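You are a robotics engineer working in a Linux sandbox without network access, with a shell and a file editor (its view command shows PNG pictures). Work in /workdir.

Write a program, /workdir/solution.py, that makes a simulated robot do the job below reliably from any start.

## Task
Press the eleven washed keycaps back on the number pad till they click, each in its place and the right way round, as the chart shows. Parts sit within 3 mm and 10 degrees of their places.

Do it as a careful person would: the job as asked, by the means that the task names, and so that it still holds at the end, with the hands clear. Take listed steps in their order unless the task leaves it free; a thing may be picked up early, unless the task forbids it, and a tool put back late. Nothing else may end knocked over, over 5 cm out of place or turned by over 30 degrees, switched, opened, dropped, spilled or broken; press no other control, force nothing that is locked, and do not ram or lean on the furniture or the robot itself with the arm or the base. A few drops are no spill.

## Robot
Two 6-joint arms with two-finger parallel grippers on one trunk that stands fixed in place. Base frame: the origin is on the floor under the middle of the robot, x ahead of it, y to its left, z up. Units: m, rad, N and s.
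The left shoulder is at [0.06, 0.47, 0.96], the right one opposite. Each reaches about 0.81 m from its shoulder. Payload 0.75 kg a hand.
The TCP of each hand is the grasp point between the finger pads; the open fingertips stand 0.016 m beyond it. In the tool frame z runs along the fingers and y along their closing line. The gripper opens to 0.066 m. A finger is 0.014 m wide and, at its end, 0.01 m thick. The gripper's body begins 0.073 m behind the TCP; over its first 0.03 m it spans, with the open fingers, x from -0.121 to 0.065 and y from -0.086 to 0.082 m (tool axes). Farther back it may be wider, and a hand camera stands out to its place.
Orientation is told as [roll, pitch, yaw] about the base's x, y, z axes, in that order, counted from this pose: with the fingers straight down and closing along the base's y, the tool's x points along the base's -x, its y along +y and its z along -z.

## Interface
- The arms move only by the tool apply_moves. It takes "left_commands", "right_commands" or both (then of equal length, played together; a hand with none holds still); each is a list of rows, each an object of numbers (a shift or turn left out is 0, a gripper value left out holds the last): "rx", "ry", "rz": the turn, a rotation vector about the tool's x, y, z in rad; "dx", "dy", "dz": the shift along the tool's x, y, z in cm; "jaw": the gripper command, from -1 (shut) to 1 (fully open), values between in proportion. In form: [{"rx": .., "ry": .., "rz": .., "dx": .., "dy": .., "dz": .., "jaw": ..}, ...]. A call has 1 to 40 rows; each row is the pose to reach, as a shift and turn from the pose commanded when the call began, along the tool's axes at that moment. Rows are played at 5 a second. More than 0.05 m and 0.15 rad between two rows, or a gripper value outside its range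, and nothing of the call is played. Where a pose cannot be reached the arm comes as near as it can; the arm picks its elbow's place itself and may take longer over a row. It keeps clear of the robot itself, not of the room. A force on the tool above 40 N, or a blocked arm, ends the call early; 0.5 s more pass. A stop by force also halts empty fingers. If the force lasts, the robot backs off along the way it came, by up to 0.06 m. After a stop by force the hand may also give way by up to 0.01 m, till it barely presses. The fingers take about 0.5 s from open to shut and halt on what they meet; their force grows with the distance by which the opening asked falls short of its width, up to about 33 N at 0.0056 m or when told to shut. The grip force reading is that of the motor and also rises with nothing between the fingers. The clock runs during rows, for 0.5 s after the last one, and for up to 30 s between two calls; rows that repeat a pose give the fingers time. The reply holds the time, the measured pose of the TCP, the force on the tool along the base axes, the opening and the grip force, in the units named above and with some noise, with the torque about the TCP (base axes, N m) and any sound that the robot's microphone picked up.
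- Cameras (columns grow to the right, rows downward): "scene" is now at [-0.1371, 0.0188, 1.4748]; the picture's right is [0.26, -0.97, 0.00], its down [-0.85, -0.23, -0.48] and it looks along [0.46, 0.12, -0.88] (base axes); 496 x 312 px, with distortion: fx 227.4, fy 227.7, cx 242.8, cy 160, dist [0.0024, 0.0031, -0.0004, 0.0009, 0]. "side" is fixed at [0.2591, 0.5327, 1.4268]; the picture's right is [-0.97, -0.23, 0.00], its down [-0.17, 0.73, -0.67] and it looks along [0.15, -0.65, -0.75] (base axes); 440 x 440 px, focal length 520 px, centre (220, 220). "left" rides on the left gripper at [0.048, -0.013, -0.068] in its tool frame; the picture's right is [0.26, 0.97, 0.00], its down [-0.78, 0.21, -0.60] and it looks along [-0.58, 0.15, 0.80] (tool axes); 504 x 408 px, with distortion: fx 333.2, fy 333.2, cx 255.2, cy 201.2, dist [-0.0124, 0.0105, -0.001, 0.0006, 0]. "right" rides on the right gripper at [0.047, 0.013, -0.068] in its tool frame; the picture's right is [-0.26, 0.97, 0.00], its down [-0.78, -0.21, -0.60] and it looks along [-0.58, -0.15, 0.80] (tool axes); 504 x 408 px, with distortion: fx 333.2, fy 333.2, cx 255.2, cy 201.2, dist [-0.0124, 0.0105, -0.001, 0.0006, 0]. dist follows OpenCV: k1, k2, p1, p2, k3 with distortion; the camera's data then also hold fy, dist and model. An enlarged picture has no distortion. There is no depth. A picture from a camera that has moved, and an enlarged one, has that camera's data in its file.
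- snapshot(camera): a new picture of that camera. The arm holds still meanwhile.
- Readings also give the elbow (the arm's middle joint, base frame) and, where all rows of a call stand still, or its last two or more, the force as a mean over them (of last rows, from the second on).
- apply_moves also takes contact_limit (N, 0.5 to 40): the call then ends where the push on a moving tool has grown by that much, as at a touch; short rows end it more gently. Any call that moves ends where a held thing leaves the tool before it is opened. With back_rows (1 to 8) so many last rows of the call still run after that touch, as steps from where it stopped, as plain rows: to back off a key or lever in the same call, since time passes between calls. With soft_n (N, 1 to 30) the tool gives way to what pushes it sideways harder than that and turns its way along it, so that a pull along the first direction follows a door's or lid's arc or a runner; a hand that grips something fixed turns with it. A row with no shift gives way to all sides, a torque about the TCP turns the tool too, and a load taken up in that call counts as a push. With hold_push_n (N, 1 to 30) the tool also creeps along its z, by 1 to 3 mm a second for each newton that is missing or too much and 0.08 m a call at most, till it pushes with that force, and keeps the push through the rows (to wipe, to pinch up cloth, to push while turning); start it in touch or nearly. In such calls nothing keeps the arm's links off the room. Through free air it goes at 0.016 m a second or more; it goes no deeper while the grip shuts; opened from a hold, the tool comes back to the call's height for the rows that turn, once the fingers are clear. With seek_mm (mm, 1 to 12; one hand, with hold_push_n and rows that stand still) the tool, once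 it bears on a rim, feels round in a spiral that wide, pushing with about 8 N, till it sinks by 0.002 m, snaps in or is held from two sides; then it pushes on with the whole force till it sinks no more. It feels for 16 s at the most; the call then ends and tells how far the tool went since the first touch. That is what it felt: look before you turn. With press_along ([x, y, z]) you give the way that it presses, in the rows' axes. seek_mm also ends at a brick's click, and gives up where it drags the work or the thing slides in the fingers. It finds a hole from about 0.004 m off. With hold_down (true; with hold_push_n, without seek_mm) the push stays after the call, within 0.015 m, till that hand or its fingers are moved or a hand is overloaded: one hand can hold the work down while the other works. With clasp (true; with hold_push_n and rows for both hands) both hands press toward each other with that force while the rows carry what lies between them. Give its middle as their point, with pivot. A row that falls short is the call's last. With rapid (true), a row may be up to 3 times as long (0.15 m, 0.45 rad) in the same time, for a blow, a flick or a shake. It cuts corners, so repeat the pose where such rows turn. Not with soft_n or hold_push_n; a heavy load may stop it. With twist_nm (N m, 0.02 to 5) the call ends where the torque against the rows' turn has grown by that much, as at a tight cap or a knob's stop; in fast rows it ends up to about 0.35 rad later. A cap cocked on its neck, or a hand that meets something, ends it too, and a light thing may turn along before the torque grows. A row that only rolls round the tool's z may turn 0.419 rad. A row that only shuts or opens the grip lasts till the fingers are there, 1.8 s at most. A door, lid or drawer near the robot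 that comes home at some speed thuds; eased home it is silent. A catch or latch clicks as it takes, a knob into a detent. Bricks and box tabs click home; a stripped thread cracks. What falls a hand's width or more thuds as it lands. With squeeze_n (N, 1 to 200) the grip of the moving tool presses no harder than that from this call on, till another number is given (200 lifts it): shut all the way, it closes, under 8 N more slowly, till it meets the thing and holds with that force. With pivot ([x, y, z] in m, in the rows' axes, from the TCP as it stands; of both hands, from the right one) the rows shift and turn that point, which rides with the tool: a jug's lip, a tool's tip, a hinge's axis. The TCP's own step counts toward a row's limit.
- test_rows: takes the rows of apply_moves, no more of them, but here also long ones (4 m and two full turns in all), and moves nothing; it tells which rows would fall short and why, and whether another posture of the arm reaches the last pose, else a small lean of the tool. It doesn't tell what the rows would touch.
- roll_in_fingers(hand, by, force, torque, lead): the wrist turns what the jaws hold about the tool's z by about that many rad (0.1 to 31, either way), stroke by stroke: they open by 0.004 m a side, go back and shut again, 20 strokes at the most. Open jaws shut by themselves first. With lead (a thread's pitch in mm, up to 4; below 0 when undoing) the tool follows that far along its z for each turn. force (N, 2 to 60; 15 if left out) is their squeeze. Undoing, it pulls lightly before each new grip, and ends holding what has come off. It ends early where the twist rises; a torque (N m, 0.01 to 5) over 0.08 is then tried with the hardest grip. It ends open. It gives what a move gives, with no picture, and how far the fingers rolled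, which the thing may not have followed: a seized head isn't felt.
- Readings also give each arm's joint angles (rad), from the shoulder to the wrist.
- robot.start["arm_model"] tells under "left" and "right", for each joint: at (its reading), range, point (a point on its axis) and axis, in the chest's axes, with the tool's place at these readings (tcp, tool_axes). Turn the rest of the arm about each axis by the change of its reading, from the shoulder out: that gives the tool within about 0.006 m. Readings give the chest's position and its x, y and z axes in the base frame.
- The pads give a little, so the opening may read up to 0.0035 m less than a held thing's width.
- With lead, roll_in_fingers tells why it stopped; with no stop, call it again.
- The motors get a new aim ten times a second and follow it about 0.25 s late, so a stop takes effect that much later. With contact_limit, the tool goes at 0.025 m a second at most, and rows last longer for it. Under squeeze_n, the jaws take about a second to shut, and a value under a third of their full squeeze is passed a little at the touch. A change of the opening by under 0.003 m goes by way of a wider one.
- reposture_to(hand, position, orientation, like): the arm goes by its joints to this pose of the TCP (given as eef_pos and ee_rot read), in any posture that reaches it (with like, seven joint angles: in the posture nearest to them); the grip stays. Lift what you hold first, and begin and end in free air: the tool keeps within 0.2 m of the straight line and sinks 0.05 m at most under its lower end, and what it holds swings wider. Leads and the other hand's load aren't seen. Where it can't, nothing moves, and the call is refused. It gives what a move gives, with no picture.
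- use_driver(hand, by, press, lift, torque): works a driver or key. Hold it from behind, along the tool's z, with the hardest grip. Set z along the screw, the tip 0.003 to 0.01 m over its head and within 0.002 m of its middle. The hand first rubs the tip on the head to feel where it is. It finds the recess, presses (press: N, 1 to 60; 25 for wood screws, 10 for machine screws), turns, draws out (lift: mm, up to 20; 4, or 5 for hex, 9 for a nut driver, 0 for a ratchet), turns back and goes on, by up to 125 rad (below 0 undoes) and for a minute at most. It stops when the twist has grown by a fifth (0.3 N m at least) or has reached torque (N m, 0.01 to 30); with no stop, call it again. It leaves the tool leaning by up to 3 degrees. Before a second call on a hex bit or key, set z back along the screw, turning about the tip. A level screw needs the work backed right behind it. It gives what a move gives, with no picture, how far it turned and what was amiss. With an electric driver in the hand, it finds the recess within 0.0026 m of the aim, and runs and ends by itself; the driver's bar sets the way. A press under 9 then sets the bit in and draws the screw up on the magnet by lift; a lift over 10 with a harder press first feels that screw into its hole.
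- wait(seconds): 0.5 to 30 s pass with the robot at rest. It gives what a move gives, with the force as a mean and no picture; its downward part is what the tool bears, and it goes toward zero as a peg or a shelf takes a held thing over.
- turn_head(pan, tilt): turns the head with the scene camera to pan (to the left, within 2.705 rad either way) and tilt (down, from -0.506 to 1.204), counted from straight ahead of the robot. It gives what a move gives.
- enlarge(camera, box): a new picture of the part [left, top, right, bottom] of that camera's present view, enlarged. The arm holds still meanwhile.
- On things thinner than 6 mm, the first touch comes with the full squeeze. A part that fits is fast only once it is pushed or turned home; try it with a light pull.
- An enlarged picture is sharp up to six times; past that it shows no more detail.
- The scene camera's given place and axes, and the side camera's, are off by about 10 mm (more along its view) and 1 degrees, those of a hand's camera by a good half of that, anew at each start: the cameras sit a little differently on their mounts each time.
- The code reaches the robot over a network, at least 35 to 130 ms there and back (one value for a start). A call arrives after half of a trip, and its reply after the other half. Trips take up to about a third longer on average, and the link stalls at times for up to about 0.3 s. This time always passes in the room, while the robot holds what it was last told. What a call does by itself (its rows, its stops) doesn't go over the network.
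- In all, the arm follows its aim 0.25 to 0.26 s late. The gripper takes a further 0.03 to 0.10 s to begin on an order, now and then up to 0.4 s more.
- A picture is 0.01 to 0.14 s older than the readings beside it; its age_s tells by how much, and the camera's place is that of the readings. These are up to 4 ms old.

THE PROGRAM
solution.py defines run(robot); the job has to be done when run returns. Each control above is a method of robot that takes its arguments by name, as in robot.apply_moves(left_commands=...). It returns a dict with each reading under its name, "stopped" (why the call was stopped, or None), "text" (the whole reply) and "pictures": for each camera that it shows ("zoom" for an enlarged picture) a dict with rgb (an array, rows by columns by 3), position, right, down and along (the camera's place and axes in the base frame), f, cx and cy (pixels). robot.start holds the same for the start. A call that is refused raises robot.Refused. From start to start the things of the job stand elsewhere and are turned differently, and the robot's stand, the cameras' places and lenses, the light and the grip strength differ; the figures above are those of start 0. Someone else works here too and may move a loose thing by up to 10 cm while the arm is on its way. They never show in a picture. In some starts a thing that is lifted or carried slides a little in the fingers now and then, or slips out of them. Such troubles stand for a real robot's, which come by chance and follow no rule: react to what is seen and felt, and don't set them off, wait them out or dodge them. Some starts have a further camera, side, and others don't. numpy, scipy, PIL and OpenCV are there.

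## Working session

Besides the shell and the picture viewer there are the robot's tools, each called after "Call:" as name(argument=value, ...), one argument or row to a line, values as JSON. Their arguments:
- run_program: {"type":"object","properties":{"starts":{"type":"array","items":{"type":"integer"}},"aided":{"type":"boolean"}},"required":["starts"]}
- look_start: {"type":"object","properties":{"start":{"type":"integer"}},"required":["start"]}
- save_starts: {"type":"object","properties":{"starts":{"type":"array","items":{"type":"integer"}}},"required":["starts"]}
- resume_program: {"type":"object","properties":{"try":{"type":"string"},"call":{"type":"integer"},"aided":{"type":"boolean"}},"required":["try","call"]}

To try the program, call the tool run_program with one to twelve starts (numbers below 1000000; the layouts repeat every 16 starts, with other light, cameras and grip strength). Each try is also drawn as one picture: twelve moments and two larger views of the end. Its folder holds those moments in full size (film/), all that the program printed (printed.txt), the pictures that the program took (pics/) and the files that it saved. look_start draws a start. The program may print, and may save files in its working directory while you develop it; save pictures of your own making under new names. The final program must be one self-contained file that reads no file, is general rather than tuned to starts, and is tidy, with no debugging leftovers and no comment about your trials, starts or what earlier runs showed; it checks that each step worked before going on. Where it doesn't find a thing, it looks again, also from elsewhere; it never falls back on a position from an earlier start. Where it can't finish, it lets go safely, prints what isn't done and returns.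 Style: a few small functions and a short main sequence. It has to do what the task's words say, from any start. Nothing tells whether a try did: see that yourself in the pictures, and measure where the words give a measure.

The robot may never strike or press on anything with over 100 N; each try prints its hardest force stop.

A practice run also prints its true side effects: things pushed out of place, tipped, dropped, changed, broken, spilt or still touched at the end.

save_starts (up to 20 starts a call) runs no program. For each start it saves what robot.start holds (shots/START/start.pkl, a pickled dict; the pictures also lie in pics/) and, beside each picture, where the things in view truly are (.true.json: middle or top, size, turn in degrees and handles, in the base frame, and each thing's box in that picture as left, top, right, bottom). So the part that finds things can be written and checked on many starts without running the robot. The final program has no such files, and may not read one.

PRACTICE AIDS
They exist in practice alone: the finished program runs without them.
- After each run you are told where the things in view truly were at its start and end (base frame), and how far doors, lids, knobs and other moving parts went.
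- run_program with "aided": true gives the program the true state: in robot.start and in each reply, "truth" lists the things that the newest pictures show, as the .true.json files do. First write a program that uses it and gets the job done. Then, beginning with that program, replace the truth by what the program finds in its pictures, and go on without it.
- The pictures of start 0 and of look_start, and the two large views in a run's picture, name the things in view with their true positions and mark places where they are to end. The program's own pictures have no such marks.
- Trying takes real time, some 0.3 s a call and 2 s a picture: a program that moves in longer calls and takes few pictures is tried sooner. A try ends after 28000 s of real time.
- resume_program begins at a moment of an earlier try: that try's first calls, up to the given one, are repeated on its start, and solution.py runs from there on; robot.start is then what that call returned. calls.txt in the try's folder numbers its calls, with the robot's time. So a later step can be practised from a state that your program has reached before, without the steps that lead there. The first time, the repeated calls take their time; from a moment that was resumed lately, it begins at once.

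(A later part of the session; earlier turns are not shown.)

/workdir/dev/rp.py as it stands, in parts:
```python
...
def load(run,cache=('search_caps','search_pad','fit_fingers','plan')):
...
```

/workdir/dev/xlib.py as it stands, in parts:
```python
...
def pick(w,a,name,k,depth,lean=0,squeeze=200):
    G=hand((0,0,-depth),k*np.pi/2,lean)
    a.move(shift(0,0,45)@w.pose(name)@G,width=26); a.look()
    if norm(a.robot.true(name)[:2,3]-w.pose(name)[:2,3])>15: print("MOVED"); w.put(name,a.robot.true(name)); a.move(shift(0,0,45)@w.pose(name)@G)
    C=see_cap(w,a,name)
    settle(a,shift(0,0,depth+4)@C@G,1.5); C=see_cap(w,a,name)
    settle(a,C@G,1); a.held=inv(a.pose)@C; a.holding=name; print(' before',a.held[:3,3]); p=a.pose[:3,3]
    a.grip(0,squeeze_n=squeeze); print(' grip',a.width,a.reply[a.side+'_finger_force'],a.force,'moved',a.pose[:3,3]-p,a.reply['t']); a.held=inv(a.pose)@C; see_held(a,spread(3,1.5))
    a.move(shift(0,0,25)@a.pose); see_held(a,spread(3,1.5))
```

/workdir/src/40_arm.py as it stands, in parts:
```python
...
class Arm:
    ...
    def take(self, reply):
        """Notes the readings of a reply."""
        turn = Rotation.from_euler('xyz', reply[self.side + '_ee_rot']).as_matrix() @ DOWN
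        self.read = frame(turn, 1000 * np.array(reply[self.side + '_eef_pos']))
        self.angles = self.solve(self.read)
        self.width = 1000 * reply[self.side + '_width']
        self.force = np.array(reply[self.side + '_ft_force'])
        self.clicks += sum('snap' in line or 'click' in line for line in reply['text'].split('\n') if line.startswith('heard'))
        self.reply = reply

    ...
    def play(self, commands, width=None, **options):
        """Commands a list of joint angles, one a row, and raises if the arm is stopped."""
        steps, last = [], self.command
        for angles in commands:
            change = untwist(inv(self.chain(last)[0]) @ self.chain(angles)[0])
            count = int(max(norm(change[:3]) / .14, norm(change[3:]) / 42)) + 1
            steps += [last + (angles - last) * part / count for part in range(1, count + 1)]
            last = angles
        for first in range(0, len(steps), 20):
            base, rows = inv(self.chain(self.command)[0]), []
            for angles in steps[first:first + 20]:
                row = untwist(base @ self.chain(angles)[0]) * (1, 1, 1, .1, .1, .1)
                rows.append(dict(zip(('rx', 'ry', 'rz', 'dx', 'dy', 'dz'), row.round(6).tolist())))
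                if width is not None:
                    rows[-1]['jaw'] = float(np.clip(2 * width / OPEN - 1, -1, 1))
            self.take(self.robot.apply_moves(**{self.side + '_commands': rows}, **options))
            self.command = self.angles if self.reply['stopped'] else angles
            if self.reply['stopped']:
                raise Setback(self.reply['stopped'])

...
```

```bash
cd /workdir; cat dev/hooks.py dev/x9.py dev/rp.py dev/h3.py dev/build.sh; ls runs
```

```text
# ---- development only
import pickle,time,traceback
np.set_printoptions(precision=2,suppress=True,linewidth=220)
NAMES=dict(zip('0123456789.','zero one two three four five six seven eight nine point'.split()),pad='number')
class Spy:
    def __init__(s,robot):
        s.robot=robot; s.start=robot.start; s.Refused=robot.Refused; s.log=[]; s.truth={}; s.note(robot.start)
    def note(s,r):
        for t in r.get('truth') or []: s.truth[t['name'].split()[0]]=t
    def __getattr__(s,name):
        def call(**k):
            r=getattr(s.robot,name)(**k); s.note(r); s.log.append((name,k,r)); return r
        return call
    def true(s,name):
        t=s.truth[NAMES[name]]; T=level(np.array(t['centre'])*[1e3,1e3,0]+[0,0,t['foot_top_z'][1]*1e3],np.radians(t['yaw']))
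        return T@shift(-9.5,-3,0) if name=='pad' else T
    def save(s):
        pickle.dump((s.start,s.log),open('log.pkl','wb'))
def run(robot):
    spy=Spy(robot)
    try: main(spy)
    except Exception: traceback.print_exc(); print(traceback.format_exc())
    finally: spy.save(); print('calls',len(spy.log),'pictures',sum(n=='enlarge' for n,_,_ in spy.log),'cpu',round(time.process_time()))
def say(*a): print('%4.0f'%max(x.reply['t'] for x in W.arms),*a)
def tr(name):
    t=R.truth.get(NAMES[name]); return t and ((np.array(t['centre'])*1e3).round().tolist(),t['tilt'],t['yaw'],t['foot_top_z'][1])
def fmt(T): return 'xyz %s rot %s'%(T[:3,3].round(1),np.degrees(untwist(T)[:3]).round(0))
def setup(robot):
    global W,R; R=robot
    arms=[Arm(robot,s) for s in ('left','right')]
    for a in arms: a.reset(a.reach(at_height(parking(a),1020)))
    W=w=World(arms,740)
    pad=find_pad(w,np.arange(680,861,20)); w.state[24]=pad[2,3]-PAD_HEIGHT; w.put('pad',pad); say('pad',pad[:3,3],robot.true('pad')[:3,3])
    for a in sorted(arms,key=lambda a:norm(a.pose[:3,3]-pad[:3,3])):
        calibrate(w,a); say(a.side,'fingers',(inv(inv(a.mount)@FINGERTIPS)@a.in_camera)[:3,3],'errors',np.degrees(a.errors[:9]),a.errors[9:],'bench %.1f'%w.bench)
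    return w
def main(robot):
    w=setup(robot)
    find_caps(w,CAPS,carry(w.pose('pad'),PAD_MIDDLE)[:2],400)
    say('found',{n:(w.pose(n)-robot.true(n))[:2,3].round().tolist() for n in w.known},'bench %.1f'%w.bench)
    for name in '0.456827913':
      for attempt in range(4):
        try:
            if name not in w.known: find_caps(w,[name],w.pose(name)[:2,3],250)
            if name not in w.known: say(name,'LOST',tr(name)); break
            option,there=plan(w,name); a=option.arm
            say('==',name,a.side,'cost %.1f'%option.cost,'yaw %.0f lean %.0f'%(np.degrees(wrapped(yaw_of(option.hold)+np.pi)),np.degrees(np.arcsin(option.hold[2,0]))),'at',w.pose(name)[:2,3].round(),'relay' if there is not None else '', there[:2,3].round() if there is not None else '')
            pick(w,name,option); say(' held',fmt(a.held@option.hold),'w %.1f'%a.width)
            if there is not None: put_down(w,a,there,option.hold); continue
            set_on_stem(w,a); say(' let go',fmt(a.held@option.hold),'height %.1f'%release_height(w,name,inv(a.held)))
            seat,cap=see_on_pad(w,a,name); say(' lies',cap is not None and fmt(cap),tr(name))
            if cap is None: break
            ok=press(w,a,seat,cap); seat,cap=see_on_pad(w,a,name); say(' click' if ok else ' NO CLICK',cap is not None and fmt(cap),tr(name))
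            w.seated.add(name); break
        except Setback as e:
            say(' SETBACK',e); a.holding=None; a.play([a.command],max(a.width+5,24)); a.move(at_height(a.pose,w.bench+70)); a.reset(a.angles); w.known.discard(name)
    for a in w.arms: travel(w,a,parking(a))
"""rp.load(run): the run's own code with the slow searches cached, for replays"""
import sys,io,contextlib,os,pickle,time; sys.path.insert(0,'dev')
from replay import *
from mont import mont
def load(run,cache=('search_caps','search_pad','fit_fingers','plan')):
    G={}; exec(open(f'runs/{run}/solution.py').read(),G); path=f'out/cache_{run}.pkl'
    C=pickle.load(open(path,'rb')) if os.path.exists(path) else {}
    G['_cache']=C; G['_save']=lambda: pickle.dump(C,open(path,'wb'))
    for name in cache:
        if name=='plan': continue
        def wrap(f,name=name):
            def g(*a):
                key=(name,pickle.dumps([x for x in a if not isinstance(x,G['View'])] if name!='fit_fingers' else a[1]))
                if key not in C: C[key]=f(*a)
                return C[key]
            return g
        G[name]=wrap(G[name])
    return G
def play(G,run):
    try: G['main'](G['Spy'](Fake(run)))
    except Done: pass
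    finally: G['_save']()
import sys; sys.path.insert(0,'dev')
from rp import *
run='019_start4'; G=load(run); np=G['np']; Arm=G['Arm']
G['find_caps0']=G['find_caps']
def fc(w,names,*a):
    if len(names)>1: return G['find_caps0'](w,names,*a)
    sc=G['spot_caps']
    if names[0]!='.': G['spot_caps']=lambda w,arm,p: arm.look(G['rectangle'](G['shift'](*p),(85,85)))
    G['find_caps0'](w,names,*a); G['spot_caps']=sc
G['find_caps']=fc
o=Arm.lower_to
def lt(s,pose,*a,**k):
    r=o(s,pose,*a,**k); print('      lower',s.side[0],round(s.reply['t']),r.round(1),np.degrees(G['untwist'](G['inv'](s.pose)@pose)[:3]).round(1),s.force,round(s.width,1),(s.leads[:,1]*1e3).round()); return r
Arm.lower_to=lt
oh=G['see_held']
def sh(arm,v=None):
    oh(arm,v); print('    held',G['fmt'](arm.held))
G['see_held']=sh
oa=G['agrees']
def ag(seen):
    r=oa(seen)
    if not r: print('    pad?',{k:round(float(v),2) for k,v in seen.items()})
    return r
G['agrees']=ag
play(G,run)
#!/bin/sh
# build.sh extra files...
cd /workdir; cat src/[1-8]*.py dev/hooks.py "$@" > solution.py
002_start0
003_start0
004_start0
004_start1
004_start16
005_start0
006_start0
007_start0
008_start4
008_start9
009_start9
010_start9
011_start9
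012_start9
013_start9
014_start9
015_start7
016_start7
016_start8
017_start7
017_start8
018_start2
019_start12
019_start4
```

```bash
cd /workdir; cat runs/019_start4/printed.txt; cat out/h3.txt | head -200; cat dev/replay.py
```

```text
  27 pad [394.24  14.42 759.22] [380.17  34.55 769.  ]
  70 right fingers [ 0.06 -6.27 -0.93] errors [-1.73  0.18 -0.03  3.28 -0.38 -0.42  0.04  0.25 -0.01] [-0.18  0.03  0.01] bench 737.2
 109 left fingers [-6.15 -1.78  1.25] errors [-1.12  0.15  0.2   0.86  1.6  -1.57 -0.1   0.37  0.02] [0.43 0.44 0.01] bench 736.4
 298 found {'8': [-2.0, 3.0], '1': [-3.0, 1.0], '2': [-2.0, 5.0], '4': [-1.0, 1.0], '0': [-2.0, 6.0], '9': [-2.0, 3.0], '5': [-3.0, 0.0], '6': [-2.0, 4.0], 'pad': [-4.0, 5.0], '.': [-3.0, 2.0], '3': [-4.0, 0.0], '7': [-2.0, 1.0]} bench 737.5
 298 == 0 right cost 0.4 yaw 90 lean 0 at [449. -86.]  
 331  held xyz [-0.8  0.3 -0.4] rot [0. 0. 0.] w 35.9
 355  let go xyz [-0.9  0.3  0.3] rot [-0.  1.  0.] height 4.0
 356  lies xyz [0.1 0.4 1. ] rot [-0.  1. -0.] ([341.0, 44.0, 764.0], 0, -91.0, 0.77)
 374  click xyz [-0.1  0.   0.4] rot [-2.  1. -1.] ([341.0, 44.0, 763.0], 0, -91.0, 0.769)
 374 == . left cost 0.0 yaw 0 lean 0 at [386. 204.]  
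 394  held xyz [-1.4  0.1 -1.8] rot [-1.  1. -1.] w 16.9
 400  SETBACK stopped in row 4 (left hand): the held thing left the tool; the commanded pose is now the measured one
 456 == . left cost 26.0 yaw 0 lean 0 at [338.  11.]  
 474  SETBACK it is not where it was
 481 == . left cost 26.0 yaw 0 lean 0 at [341.  16.]  
 498  SETBACK it is not where it was
 505 == . left cost 26.0 yaw 0 lean 0 at [341.  16.]  
 522  SETBACK it is not where it was
 526 == 4 left cost 0.0 yaw -180 lean 0 at [278.  -8.]  
 538  held xyz [-0.8  0.1  0.1] rot [-0.  0. -0.] w 16.8
 562  let go xyz [-0.9  0.1  0.5] rot [-1.  0. -0.] height 4.0
 563  lies xyz [-0.  -0.1  0.9] rot [0. 0. 0.] ([380.0, 54.0, 764.0], 0, -91.0, 0.77)
 573  click xyz [0.2 0.1 0.5] rot [-0. -0.  0.] ([381.0, 54.0, 763.0], 0, -91.0, 0.769)
 573 == 5 left cost 1.2 yaw -180 lean 16 at [269. 138.]  
 593  held xyz [-0.7  0.4 -1.7] rot [ 0.  1. -0.] w 17.2
 605  SETBACK the cap is not between the fingers
 789 5 LOST ([380.0, 35.0, 764.0], 0, -92.0, 0.77)
 789 == 6 right cost 0.0 yaw 0 lean 0 at [322. -93.]  
 821  held xyz [-2.1  0.3 -0.6] rot [-1. -1. -1.] w 16.4
 872  let go xyz [-1.6  0.  -0.5] rot [-0.  3. -0.] height 4.5
 873  lies xyz [0.3 0.1 0.9] rot [-0.  1.  2.] ([381.0, 15.0, 764.0], 0, -89.0, 0.77)
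 885  click xyz [-0.1  0.1  0.3] rot [0. 2. 2.] ([381.0, 15.0, 763.0], 0, -89.0, 0.769)
 885 == 8 left cost 0.0 yaw -90 lean 0 at [428. 152.]  
 911  held xyz [-0.5 -0.   0.3] rot [ 3.  0. -0.] w 16.3
 956  SETBACK the cap does not come to rest over its stem
1139 8 LOST ([400.0, 38.0, 766.0], 13, -91.0, 0.773)
1139 == 2 right cost 0.3 yaw -90 lean 0 at [400. -97.]  
1156  held xyz [-0.   0.1  1.7] rot [ 1.  0. -0.] w 15.9
1162  SETBACK out of reach
1401 2 LOST ([362.0, 35.0, 764.0], 0, -89.0, 0.77)
1401 == 7 left cost 1.1 yaw 90 lean -23 at [268.  34.]  
1423  held xyz [-1.4  0.1  1.2] rot [1. 0. 1.] w 15.7
1444  SETBACK it is not where it was
1639 7 LOST ([401.0, 45.0, 763.0], 41, -91.0, 0.773)
1639 == 9 left cost 4.0 yaw -90 lean 23 at [469.  94.]  
1677  held xyz [0.6 0.7 0.4] rot [-1.  1.  2.] w 16.9
1762  SETBACK the cap does not come to rest over its stem
1973 9 LOST ([403.0, 4.0, 768.0], 107, 72.0, 0.779)
1973 == 1 left cost 0.0 yaw 90 lean 0 at [311. 137.]  
2000  SETBACK it is not where it was
2008 == 1 left cost 0.0 yaw 90 lean 0 at [316. 114.]  
2042  SETBACK the fingers do not get down beside the cap
2050 == 1 left cost 0.5 yaw 0 lean 0 at [327.  90.]  
2084  held xyz [-3.2 -0.  -1.4] rot [-0.  1. -1.] w 17.2
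2088  SETBACK it is not where it was
2324 1 LOST ([356.0, 122.0, 748.0], 100, 36.0, 0.758)
2324 == 3 left cost 2.0 yaw 90 lean 16 at [254. 230.]  
2356  held xyz [ 0.  -0.2 -0.7] rot [-0.  0. -1.] w 17.0
2360  SETBACK it is not where it was
2539 3 LOST ([366.0, 17.0, 767.0], 73, -72.0, 0.779)
calls 791 pictures 246 cpu 1176
    pad? {'8': 0.0, '9': 0.0, '1': -0.57, '/': 0.0, '*': 0.0, '-': 0.0}
    pad? {'7': 0.0, '4': 0.0, '1': 0.0, '2': 0.0, '3': 0.0, '0': 0.0, '.': 0.0, 'Num': 0.0, '/': 0.0, '*': 0.0, 'Ent': 0.0}
    pad? {'7': 0.0, '8': 0.0, '9': 0.0, '4': 0.0, '5': 0.0, '6': 0.0, '1': 0.0, '2': 0.0, '0': 0.0, 'Num': 0.0, '/': 0.0, '*': 0.0, '-': 0.0, '+': 0.0}
    pad? {'7': 0.0, '8': 0.0, '9': 0.0, '4': 0.0, '5': 0.0, '6': 0.0, '1': 0.0, '2': 0.0, '3': 0.0, '0': 0.0, '.': 0.0, 'Num': 0.0, '-': 0.0, '+': 0.0, 'Ent': 0.0}
    pad? {'7': 0.0, '8': 0.0, '9': 0.0, '4': 0.0, '5': 0.0, '6': 0.0, '1': 0.0, '2': 0.0, '3': 0.0, '0': 0.0, '.': 0.0, 'Num': 0.0, '/': 0.0, '*': 0.0, '-': 0.0, '+': 0.0, 'Ent': 0.0}
  27 pad [394.24  14.42 759.22] [380.17  34.55 769.  ]
  70 right fingers [ 0.06 -6.27 -0.93] errors [-1.73  0.18 -0.03  3.28 -0.38 -0.42  0.04  0.25 -0.01] [-0.18  0.03  0.01] bench 737.2
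 109 left fingers [-6.15 -1.78  1.25] errors [-1.12  0.15  0.2   0.86  1.6  -1.57 -0.1   0.37  0.02] [0.43 0.44 0.01] bench 736.4
 298 found {'4': [-1.0, 1.0], 'pad': [-4.0, 5.0], '9': [-2.0, 3.0], '7': [-2.0, 1.0], '8': [-2.0, 3.0], '0': [-2.0, 6.0], '6': [-2.0, 4.0], '5': [-3.0, 0.0], '.': [-3.0, 2.0], '1': [-3.0, 1.0], '3': [-4.0, 0.0], '2': [-2.0, 5.0]} bench 737.5
 298 == 0 right cost 0.4 yaw 90 lean 0 at [449. -86.]  
      lower r 327 [-1.3  0.2  2.1] [ 0.1 -0.1  0.1] [ 2.6  2.9 -0.4] 45.0 [  6. -10.  -1.   5.   3.   8.]
      lower r 329 [-0.1  1.  -0.1] [ 0.   0.  -0.1] [ 1.4  0.6 -0.8] 45.0 [  6. -10.  -2.   5.   4.   8.]
    held xyz [-0.8  0.3 -9.4] rot [-127.  127.    0.]
 331  held xyz [-0.8  0.3 -0.4] rot [0. 0. 0.] w 35.9
    held xyz [-0.8  0.5 -8.7] rot [ 127. -127.   -1.]
      lower r 343 [-0.2  1.4  1.3] [-0.3 -0.2 -0.3] [ 0.9  1.8 -0.9] 35.9 [  7. -11.  -1.   4.   2.   7.]
      lower r 345 [1.1 0.2 1.1] [-0.1 -0.   0.1] [-0.8 -2.5 -1. ] 35.9 [  7. -11.  -3.   5.   3.   7.]
      lower r 347 [ 0.3 -0.9  0.1] [ 0.1 -0.   0.3] [ 2.   2.1 -0.6] 35.9 [  6. -12.  -1.   5.   2.   8.]
      lower r 349 [ 0.8 -0.2  2.1] [ 0.1 -0.  -0.2] [ 4.5  8.1 -0.9] 35.9 [  6. -12.  -3.   4.   4.   7.]
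      lower r 352 [ 0.5  0.4 -0.1] [ 0.  -0.1 -0. ] [ 0.9  1.6 -0.2] 35.9 [  6. -11.  -5.   4.   5.   7.]
    held xyz [-1.1  0.3 -8.7] rot [ 127. -127.   -1.]
 355  let go xyz [-0.9  0.3  0.3] rot [-0.  1.  0.] height 4.0
 356  lies xyz [0.1 0.4 1. ] rot [-0.  1. -0.] ([341.0, 44.0, 764.0], 0, -91.0, 0.77)
      lower r 360 [ 2.7  0.4 -0.6] [-0.2 -0.3  0.2] [-3.4 -6.7 -0.1] 0.0 [  5. -10.  -7.   3.   4.   7.]
      lower r 362 [ 1.1 -0.2  1.9] [-0.2 -0.2 -0. ] [-1.  -1.8  0.3] 0.0 [  5. -11.  -5.   3.   3.   7.]
      lower r 364 [0.8 0.2 3.6] [-0.1  0.  -0.2] [ 4.9 11.7 -2.4] 0.0 [  5. -12.  -6.   3.   5.   6.]
      lower r 366 [ 0.5 -0.9 -1.9] [ 0.2  0.  -0. ] [ 2.7  4.9 -0.2] 0.0 [  4. -12.  -5.   3.   4.   5.]
      lower r 368 [ 0.3 -0.2  2.1] [-0.1 -0.1  0.1] [ 2.2  2.7 -1.2] 0.0 [  4. -13.  -4.   3.   4.   6.]
 374  click xyz [-0.1  0.   0.4] rot [-2.  1. -1.] ([341.0, 44.0, 763.0], 0, -91.0, 0.769)
 374 == . left cost 0.0 yaw 0 lean 0 at [386. 204.]  
      lower l 390 [ 0.6 -0.7 -1.3] [-0.1  0.   0.2] [-1.   1.1 -1. ] 25.8 [ 6. -5. -5.  3.  1.  6.]
      lower l 392 [-0.5  0.2  0.5] [-0.  -0.  -0.1] [ 0.4 -0.8 -2.1] 25.8 [ 6. -6. -4.  3.  0.  6.]
    held xyz [ -1.5  -0.  -10.8] rot [  -1. -179.    1.]
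 394  held xyz [-1.4  0.1 -1.8] rot [-1.  1. -1.] w 16.9
    held xyz [-1.5  1.5 -9.2] rot [   1. -178.  -14.]
 400  SETBACK stopped in row 4 (left hand): the held thing left the tool; the commanded pose is now the measured one
 456 == . left cost 26.0 yaw 0 lean 0 at [338.  11.]  
 474  SETBACK it is not where it was
 481 == . left cost 26.0 yaw 0 lean 0 at [341.  16.]  
 498  SETBACK it is not where it was
 505 == . left cost 26.0 yaw 0 lean 0 at [341.  16.]  
 522  SETBACK it is not where it was
 526 == 4 left cost 0.0 yaw -180 lean 0 at [278.  -8.]  
      lower l 532 [-0.1  0.3  2.2] [-0.  -0.   0.1] [ 0.5 -2.5 -0.6] 25.9 [ 6. -9. -2.  3.  1.  6.]
      lower l 534 [ 1.3 -1.   0.6] [-0.2 -0.3 -0.2] [-2.3  3.3  0.4] 25.9 [ 5. -9. -3.  2. -0.  7.]
      lower l 536 [-0.1  0.1 -0.1] [-0.   0.1 -0.2] [-1.1  1.3 -0.1] 25.9 [ 6. -9. -3.  2.  0.  8.]
    held xyz [-0.8  0.1 -8.9] rot [180.  -1.  -0.]
 538  held xyz [-0.8  0.1  0.1] rot [-0.  0. -0.] w 16.8
    held xyz [-0.8 -0.  -8.7] rot [179.  -1.  -1.]
      lower l 549 [-0.4  0.6 -0. ] [-0.2 -0.1 -0.1] [ 0.7 -0.3 -1.3] 16.8 [ 5. -9. -3.  3.  1.  8.]
      lower l 551 [-0.2  0.2  1.1] [-0.1 -0.1 -0.2] [ 1.5 -2.  -1. ] 16.8 [ 5. -9. -3.  3.  3.  9.]
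    held xyz [-0.8 -0.  -8.6] rot [179.  -1.  -0.]
      lower l 554 [ 0.3 -0.1 -0.3] [-0.  -0.   0.4] [ 1.2 -1.6  0. ] 16.8 [ 5. -9. -4.  3.  3.  7.]
    held xyz [-0.9 -0.  -8.5] rot [179.  -1.  -0.]
      lower l 556 [0.1 0.4 1.9] [-0.1  0.  -0.3] [ 2.9 -2.1 -2.3] 16.8 [ 5. -9. -4.  4.  4.  8.]
      lower l 558 [0.4 0.  0.7] [0.  0.3 0.2] [-0.2 -1.4 -1.4] 16.8 [  4. -10.  -3.   4.   3.   6.]
    held xyz [-0.9  0.  -8.5] rot [179.  -1.  -0.]
 562  let go xyz [-0.9  0.1  0.5] rot [-1.  0. -0.] height 4.0
 563  lies xyz [-0.  -0.1  0.9] rot [0. 0. 0.] ([380.0, 54.0, 764.0], 0, -91.0, 0.77)
      lower l 567 [-0.  -0.1 -1. ] [-0.2 -0.   0. ] [-0.9  0.7 -0.8] 0.0 [ 4. -9. -4.  5.  4.  5.]
 573  click xyz [0.2 0.1 0.5] rot [-0. -0.  0.] ([381.0, 54.0, 763.0], 0, -91.0, 0.769)
 573 == 5 left cost 1.2 yaw -180 lean 16 at [269. 138.]  
      lower l 583 [-1.6  1.5 -1.3] [-0.1  0.3 -0.2] [ 1.3 -2.  -2. ] 25.7 [ 4. -9. -3.  5.  4.  6.]
      lower l 585 [ 0.2  1.3 -1.2] [-0.3  0.1  0.2] [ 0.5 -0.6 -1. ] 25.7 [ 4. -8. -2.  4.  4.  6.]
      lower l 587 [-2.1  1.2 -0.3] [0.  0.2 0.3] [ 1.4 -2.5 -0.3] 25.7 [ 5. -8. -0.  5.  3.  4.]
      lower l 589 [-1.5 -0.4  0. ] [ 0.1 -0.1 -0.1] [ 0.8 -0.2 -1.2] 25.7 [ 5. -9.  1.  5.  2.  4.]
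      lower l 591 [-0.2 -0.4  0.9] [ 0.  -0.1 -0.2] [ 0.3 -0.4 -1.4] 25.7 [  6. -10.   1.   5.   2.   5.]
    held xyz [ -4.3   0.4 -10.3] rot [-178.    0.  -24.]
 593  held xyz [-0.7  0.4 -1.7] rot [ 0.  1. -0.] w 17.2
    held xyz [ -4.3   0.3 -10.2] rot [-178.   -0.  -22.]
      lower l 603 [ 1.3 -1.3  0.4] [ 0.5  0.3 -0.2] [-1.1  1.3 -0.2] 17.2 [  6. -10.   1.   5.  -0.   7.]
      lower l 605 [-0.1 -0.3 -0.5] [-0.2  0.   0.2] [-1.3 -1.1  0.1] 17.2 [ 6. -9.  1.  5.  0.  5.]
 605  SETBACK the cap is not between the fingers
DIVERGED at 238 enlarge apply_moves
import pickle,sys
class Refused(Exception): pass
class Done(BaseException): pass
class Fake:
    Refused=Refused
    def __init__(s,run,check=False):
        s.start,s.log=pickle.load(open(f'runs/{run}/log.pkl','rb')); s.i=0
    def __getattr__(s,name):
        def call(**k):
            if s.i>=len(s.log): raise Done
            n,kk,r=s.log[s.i]; s.i+=1
            if n!=name: print('DIVERGED at',s.i,n,name); raise Done
            return r
        return call
```

View /workdir/start0/pics/000_scene.png

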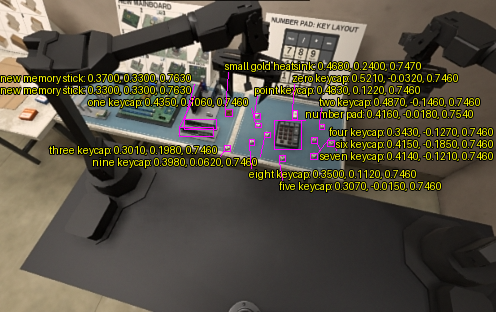

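```bash
cd /workdir; cat dev/mont.py; cat > dev/lg.py <<'E'
"""lg.py run t0 t1 [out.png]: calls of a run between two times, and a montage of their pictures"""
import sys,pickle,numpy as np,cv2
np.set_printoptions(precision=1,suppress=True,linewidth=200)
run,t0,t1=sys.argv[1],float(sys.argv[2]),float(sys.argv[3])
start,log=pickle.load(open(f'runs/{run}/log.pkl','rb'))
t=0; ims=[]
for i,(n,k,r) in enumerate(log):
    t=r.get('t',t)
    if not t0<=t<=t1: continue
    if n=='enlarge':
        im=r['pictures']['zoom']['rgb'].copy(); cv2.putText(im,f'{i} t{t:.0f}',(4,18),0,.6,(255,255,0),2); ims.append(im); print(i,'pic',k['camera'],k['box']); continue
    s='left' if 'left_commands' in k or k.get('hand')=='left' else 'right'
    print(i,'%.1f'%t,n[:5],s[0],len(k.get(s+'_commands',[])),np.array(r[s+'_eef_pos'])*1e3,np.degrees(r[s+'_ee_rot']),'F',np.array(r[s+'_ft_force']),'w %.1f'%(1e3*r[s+'_width']),r[s+'_finger_force'],r['stopped'] or '',[l for l in r['text'].split('\n') if l.startswith('heard')] or '')
if len(sys.argv)>4 and ims:
    ims=ims[:12]; c=min(len(ims),4 if len(ims)>6 else 3); h,w=ims[0].shape[:2]
    ims=[cv2.resize(im,(w,h)) for im in ims]; ims+= [ims[0]*0]*(-len(ims)%c)
    cv2.imwrite(sys.argv[4],np.vstack([np.hstack(ims[i:i+c]) for i in range(0,len(ims),c)])[...,::-1])
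E
python3 dev/lg.py 019_start4 388 403 out/a1.png; python3 dev/lg.py 019_start4 590 608 out/a2.png
```

```text
import sys,cv2,numpy as np
def mont(ims,cols,labels=None):
    H=max(i.shape[0] for i in ims); W=max(i.shape[1] for i in ims)
    rows=(len(ims)+cols-1)//cols
    out=np.zeros((H*rows,W*cols,3),np.uint8)
    for k,i in enumerate(ims):
        if i.ndim==2: i=cv2.cvtColor(i,cv2.COLOR_GRAY2BGR)
        y,x=k//cols*H,k%cols*W
        out[y:y+i.shape[0],x:x+i.shape[1]]=i
        if labels: cv2.putText(out,str(labels[k]),(x+3,y+14),0,.45,(0,255,255),1)
    return out
if __name__=='__main__':
    cv2.imwrite(sys.argv[1],mont([cv2.imread(f) for f in sys.argv[3:]],int(sys.argv[2]),[f.split('/')[-1] for f in sys.argv[3:]]))
119 390.1 apply l 7 [384.1 196.5 772.9] [   1.7    0.6 -137. ] F [-1.   1.1 -1. ] w 25.8 0.0  
120 pic left [166, 80, 338, 219]
121 392.2 apply l 7 [385.3 195.7 757.1] [   1.8    0.5 -137.3] F [ 0.4 -0.8 -2.1] w 25.8 0.1  
122 393.5 apply l 1 [385.3 195.8 757.2] [   1.8    0.6 -137.2] F [ 2.4 -0.4 -1. ] w 16.9 2.8  
123 394.3 apply l 1 [385.4 195.8 757.3] [   1.8    0.6 -137.2] F [ 0.5 -0.7  0. ] w 16.9 2.6  
124 pic left [183, 135, 301, 230]
125 398.6 apply l 17 [334.1   9.  798.9] [  1.2  -2.2 -91.6] F [-2.3  4.8  0.3] w 17.0 2.8  
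126 pic left [167, 0, 504, 273]
127 400.5 apply l 8 [333.8   9.4 799.4] [  4.4  -2.6 -91. ] F [-2.9  4.8  1.1] w 0.0 0.0 stopped in row 4 (left hand): the held thing left the tool; the commanded pose is now the measured one 
128 401.4 apply l 1 [333.4  10.  798.5] [  3.9  -2.5 -90.8] F [-2.9  4.5  0.5] w 24.1 0.0  
200 591.0 apply l 7 [269.5 129.9 755.1] [  0.5  13.5 -38.2] F [ 0.3 -0.4 -1.4] w 25.7 0.0  
201 592.3 apply l 1 [269.5 129.9 755.3] [  0.5  13.5 -38.2] F [ 0.1 -0.4  0.4] w 17.2 3.2  
202 593.1 apply l 1 [269.5 129.9 755.3] [  0.5  13.5 -38.2] F [ 0.6 -1.2 -0.2] w 17.2 3.1  
203 pic left [174, 141, 302, 245]
204 598.1 apply l 20 [360.1  47.1 797.4] [-3.2 11.8 68.1] F [-2.4  3.7  1.2] w 17.2 3.1  
205 599.9 apply l 6 [377.6  32.  798. ] [-1.5 15.5 88.3] F [ 0.6 -0.6 -1.1] w 17.2 2.9  
206 pic left [32, 0, 463, 349]
207 602.7 apply l 7 [378.1  32.2 783.8] [-0.8 14.2 88.1] F [-1.1  1.3 -0.2] w 17.2 3.0  
208 604.8 apply l 7 [379.3  31.3 779.8] [-1.3 14.5 88.5] F [-1.3 -1.1  0.1] w 17.2 3.5  
209 pic left [0, 0, 504, 408]
210 606.9 apply l 1 [378.8  31.7 779.9] [-1.1 14.4 88.5] F [-1.3  1.  -0.3] w 24.1 0.0  
```

View /workdir/out/a1.png

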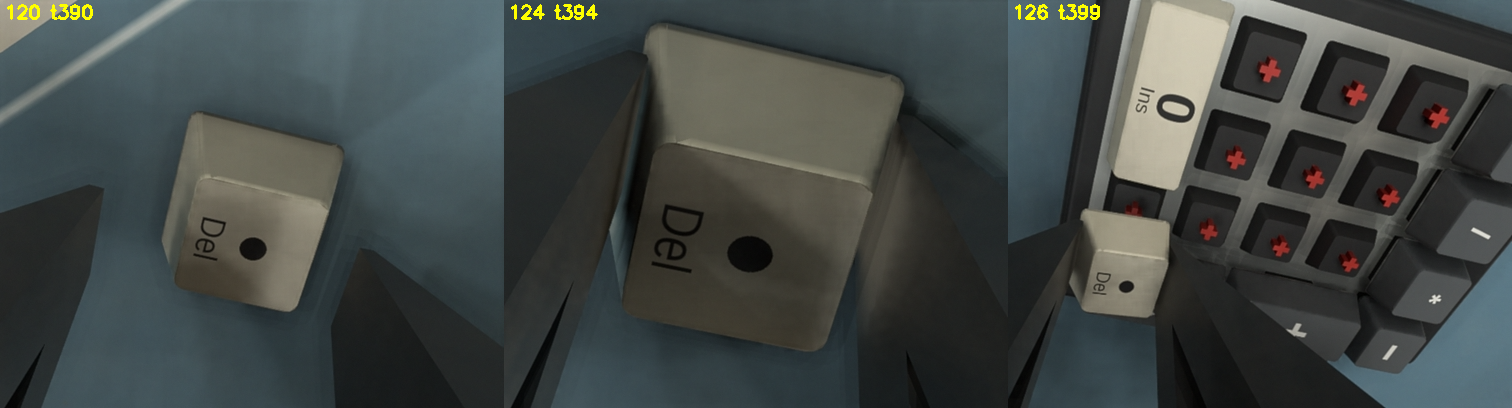

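View /workdir/out/a2.png

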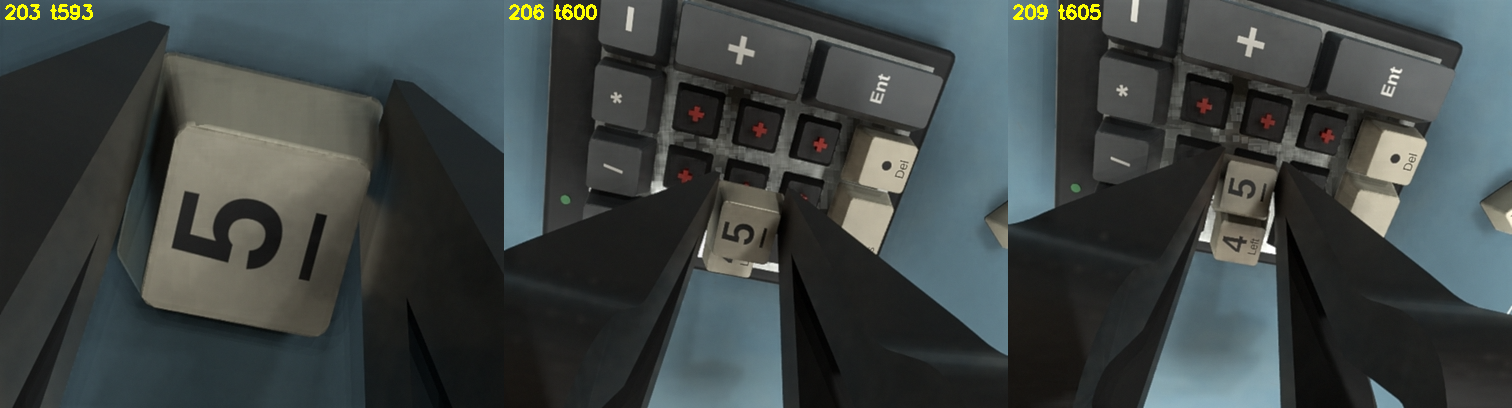

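```bash
cd /workdir; python3 dev/lg.py 019_start4 905 958 out/a1.png; python3 dev/lg.py 019_start4 1975 2090 out/a2.png
```

```text
314 906.0 apply l 7 [428.7 145.  758.5] [  0.5   1.7 167.2] F [ 0.8 -1.3 -1.3] w 26.9 0.0  
315 908.0 apply l 7 [428.2 145.3 758.8] [  0.4   1.5 167.2] F [ 0.3  0.  -0.4] w 26.9 0.2  
316 910.1 apply l 1 [428.4 145.  758.9] [  0.4   1.6 167.2] F [ 0.4 -1.1 -0.2] w 16.3 3.8  
317 910.8 apply l 1 [428.4 145.  758.9] [  0.4   1.6 167.2] F [ 1.  -0.7 -0.1] w 16.3 3.1  
318 pic left [185, 134, 302, 229]
319 914.0 apply l 12 [393.6  29.8 799.1] [  3.7   1.2 178.4] F [ 2.5 -4.7 -0.3] w 16.3 3.5  
320 pic left [106, 0, 479, 302]
321 916.6 apply l 8 [394.7  33.9 785.5] [ 11.5  -0.1 178.5] F [-0.5  0.5 -0.8] w 16.3 3.7  
322 918.8 apply l 7 [394.3  32.8 782.2] [ 11.7   0.2 178.4] F [ 0.5 -1.  -0.3] w 16.3 3.6  
323 920.9 apply l 7 [396.3  33.3 781.3] [ 11.7   0.3 178.3] F [ 3.3 -3.9 -1. ] w 16.3 3.6  
324 922.9 apply l 7 [394.8  34.1 780.9] [ 11.4   0.1 178.3] F [-0.5  1.2  1. ] w 16.3 4.1  
325 925.1 apply l 7 [395.8  33.2 781.8] [ 11.6   0.1 178.2] F [ 3.  -3.2 -1.2] w 16.3 3.3  
326 pic left [89, 0, 492, 326]
327 927.8 apply l 7 [396.3  33.8 782.7] [ 12.4   1.  178.4] F [ 2.1 -3.1 -0.9] w 16.3 3.5  
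328 pic left [91, 0, 491, 323]
329 930.4 apply l 7 [394.4  33.4 782.5] [ 12.1   0.8 178.3] F [-0.7  0.5 -1.1] w 16.3 3.2  
330 932.4 apply l 7 [396.8  31.8 782.5] [ 12.4   1.  178.2] F [ 1.8 -2.6 -1.6] w 16.3 3.5  
331 934.4 apply l 7 [395.4  33.4 782.5] [ 12.2   0.6 178.2] F [ 0.9 -0.1 -1.6] w 16.3 2.8  
332 pic left [93, 0, 491, 322]
333 936.9 apply l 7 [397.2  33.9 783.7] [ 12.2   1.4 178.1] F [ 1.5 -1.5 -1.1] w 16.3 3.8  
334 939.0 apply l 7 [396.1  34.1 782.6] [ 12.2   1.2 178.5] F [ 1.7 -3.  -0.7] w 16.3 3.4  
335 pic left [91, 0, 493, 325]
336 941.4 apply l 7 [394.1  33.8 782.1] [ 12.1   0.9 178.5] F [-0.4 -0.3 -0.3] w 16.2 2.7  
337 943.5 apply l 7 [393.9  33.8 781.7] [ 12.    1.  178.5] F [-0.9  1.7  0.3] w 16.2 3.0  
338 945.5 apply l 7 [394.4  33.1 782.9] [ 12.2   1.1 178.4] F [-0.5  0.4 -0.2] w 16.2 3.2  
339 947.5 apply l 7 [396.5  32.5 782.8] [ 12.3   1.4 178.2] F [ 1.8 -1.5 -1.1] w 16.2 2.8  
340 949.5 apply l 7 [396.6  33.4 782.3] [ 12.1   1.4 178.4] F [ 1.5 -1.3 -1.4] w 15.8 2.7  
341 pic left [90, 0, 494, 327]
342 951.9 apply l 7 [395.3  34.4 782.5] [ 11.6   1.1 178.4] F [-3.3  4.   0.8] w 15.8 2.9  
343 953.9 apply l 7 [395.5  32.8 782.7] [ 11.9   1.2 178.4] F [ 0.2  0.1 -0.4] w 15.8 3.0  
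344 956.0 apply l 7 [395.9  33.9 782.1] [ 11.7   1.4 178.6] F [ 1.3 -1.3 -0.7] w 15.8 2.8  
345 957.0 apply l 1 [396.3  32.7 782.2] [ 12.1   1.6 178.8] F [ 3.4 -4.1 -1.5] w 24.0 0.1  
630 1984.2 apply l 14 [312.3 147.2 778.1] [ 2.  -0.8 13.6] F [-0.8  2.1 -0.8] w 37.3 0.0  
631 pic left [84, 47, 270, 198]
632 1986.3 apply l 7 [316.4 142.3 766. ] [ 0.3 -1.4 13.4] F [-2.4  3.6 20. ] w 24.5 0.1  
633 1988.3 apply l 7 [316.7 141.3 766. ] [ 0.3 -1.4 13.5] F [-3.2  4.2 18. ] w 24.6 0.1  
634 1990.3 apply l 7 [317.2 140.2 766. ] [ 0.1 -1.6 13.5] F [-1.5  3.6 15.5] w 24.7 0.1  
635 1992.3 apply l 7 [316.4 139.  766.1] [ 0.1 -1.6 13.5] F [-3.7  6.  15.8] w 24.7 0.1  
636 1994.3 apply l 7 [316.5 136.6 766.2] [-0.3 -1.8 13.6] F [-1.8  3.1 12.6] w 24.9 0.0  
637 1996.3 apply l 7 [315.4 134.1 766. ] [-0.7 -1.6 13.3] F [-1.1  2.7 10.7] w 25.0 0.0  
638 1998.2 apply l 7 [315.6 133.4 766.2] [-0.8 -1.9 13.1] F [-0.3  1.   9.7] w 25.1 0.1  
639 2000.2 apply l 7 [313.8 132.6 766.4] [-0.7 -1.7 13. ] F [-2.5  3.7  7.4] w 25.4 0.1  
640 pic left [137, 79, 321, 228]
641 2001.2 apply l 1 [315.4 130.2 766.7] [-1.4 -1.9 13.1] F [ 0.2 -1.   1.3] w 30.7 0.1  
642 2003.2 apply l 7 [312.8 134.4 818. ] [-0.4 -1.5 13.1] F [-1.2  2.4  0.3] w 30.7 0.1  
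643 2004.0 repos l 0 [312.8 134.1 814.5] [-0.3 -1.4 13.2] F [ 0.  -0.9  1.3] w 30.7 0.1  
644 2007.8 apply l 16 [302.2 141.9 932.1] [  1.1   6.6 -53.5] F [ 0.4 -0.8  0.1] w 65.8 0.1  
645 pic left [71, 0, 384, 254]
646 2015.2 apply l 18 [317.3 111.6 786.8] [-0.1 -1.6 12.1] F [-2.   2.9 -1. ] w 33.2 0.1  
647 pic left [142, 60, 306, 193]
648 2017.9 apply l 7 [321.6 107.3 766.4] [-1.1 -1.9 12.4] F [-1.3  1.5  3.6] w 25.3 0.3  
649 2019.9 apply l 7 [319.9 107.  766.4] [-0.9 -1.8 11.9] F [ 1.5 -1.2  5. ] w 25.1 0.1  
650 2021.8 apply l 7 [319.9 107.4 766.4] [-0.9 -1.8 12. ] F [ 2.  -2.7  3.2] w 25.1 0.0  
651 2023.8 apply l 7 [319.1 108.1 766.3] [-0.8 -1.5 11.9] F [ 0.  -0.6  3.2] w 25.1 0.1  
652 2025.8 apply l 7 [319.4 107.2 766.4] [-0.9 -1.7 11.9] F [ 1.1 -1.5  1.8] w 25.5 0.0  
653 2027.8 apply l 7 [319.8 106.9 766.7] [-1.  -1.8 12.1] F [ 0.3 -1.4 -1. ] w 25.4 0.1  
654 2029.8 apply l 7 [319.8 106.3 767.8] [-1.1 -1.7 12.1] F [ 0.1  0.7 -0.8] w 25.4 0.1  
655 pic left [154, 85, 331, 228]
656 2032.0 apply l 7 [325.4  96.  765.9] [-2.  -2.4 11.6] F [-1.6  5.1 12.5] w 24.7 0.1  
657 2034.0 apply l 7 [325.9  94.8 766. ] [-2.2 -2.6 11.6] F [-1.6  4.3 15.1] w 24.7 0.1  
658 2036.0 apply l 7 [326.4  93.9 765.6] [-2.3 -2.4 11.6] F [-1.4  2.8 14.3] w 24.3 0.1  
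659 2038.0 apply l 7 [326.7  93.2 765.8] [-2.7 -2.6 11.7] F [ 0.5  1.3 15.2] w 24.7 0.1  
660 2040.0 apply l 7 [326.9  93.1 765.7] [-2.6 -2.5 11.6] F [-1.2  2.4 17. ] w 24.8 0.0  
661 2042.0 apply l 7 [327.   92.8 765.7] [-2.7 -2.4 11.7] F [ 1.3  1.4 16.2] w 24.7 0.0  
662 2043.8 apply l 1 [327.5  92.3 766.4] [-2.9 -2.6 11.6] F [ 0.8 -1.7 -0.1] w 29.9 0.0  
663 2045.8 apply l 7 [324.5  96.8 814.3] [-1.7 -2.1 11.5] F [ 0.  -0.3 -0.7] w 30.0 0.1  
664 2046.6 repos l 0 [322.8  98.3 810.2] [-1.6 -1.9 11.6] F [ 0.4 -0.3  1.4] w 30.0 0.1  
665 2050.5 apply l 16 [308.1 112.  929.6] [  1.    7.3 -54.9] F [ 0.6 -0.6  0.8] w 66.2 0.1  
666 pic left [75, 0, 388, 254]
667 2060.0 apply l 14 [323.   83.8 785. ] [  1.2  -0.8 -78.6] F [ 0.7 -0.7 -0.2] w 33.4 0.1  
668 pic left [176, 91, 329, 214]
669 2062.1 apply l 7 [322.8  84.6 759.5] [  1.2  -0.8 -78.4] F [ 0.4  0.1 -1.6] w 26.5 0.1  
670 2064.1 apply l 7 [323.2  84.2 760.6] [  1.2  -0.9 -78.5] F [ 0.9  0.7 -1.5] w 26.5 0.1  
671 2066.1 apply l 7 [321.6  83.6 762. ] [  0.8  -1.  -78.7] F [-1.3  0.8 -1.4] w 26.5 0.0  
672 2068.1 apply l 7 [325.5  83.1 763.6] [  1.4  -1.3 -78.5] F [ 0.1 -0.5 -1.3] w 26.5 0.0  
673 2070.1 apply l 7 [325.1  81.5 765.9] [  1.4  -1.5 -78.6] F [ 0.  -0.1 -0.9] w 26.5 0.1  
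674 2072.1 apply l 7 [326.6  80.  767.6] [  1.5  -1.8 -78.1] F [ 0.4 -1.  -0.5] w 26.5 0.0  
675 pic left [162, 91, 337, 232]
676 2074.4 apply l 7 [324.2  80.  754.6] [  1.3  -1.6 -78.6] F [ 0.9 -0.3  0.8] w 26.2 0.0  
677 2076.3 apply l 7 [323.9  80.1 754.7] [  1.3  -1.8 -78.6] F [-0.4  0.6 -1.3] w 26.4 0.1  
678 2078.3 apply l 7 [323.6  80.6 755.1] [  1.2  -1.6 -78.3] F [-1.4  2.4 -0.4] w 26.4 0.1  
679 2080.3 apply l 7 [324.2  78.8 756. ] [  1.5  -2.  -78.5] F [-0.5 -0.1 -0.2] w 26.4 0.1  
680 2082.3 apply l 7 [324.8  79.5 757. ] [  1.5  -2.1 -78.6] F [-0.4  0.  -0.8] w 26.4 0.0  
681 2083.7 apply l 1 [325.   79.  757.1] [  1.6  -2.2 -78.6] F [ 0.8 -0.4  0.4] w 17.2 2.3  
682 2084.4 apply l 1 [325.   79.  757.2] [  1.6  -2.2 -78.6] F [ 0.  -0.9  0.2] w 17.2 2.7  
683 pic left [184, 138, 301, 233]
684 2087.5 apply l 10 [362.3  49.2 795.8] [  1.7  -2.4 -91.9] F [ 2.8 -3.5 -1.1] w 17.5 2.3  
685 pic left [114, 42, 498, 353]
686 2089.8 apply l 1 [361.7  50.1 796. ] [  1.5  -2.2 -91.9] F [ 0.7  0.8 -0.5] w 24.0 0.1  
```

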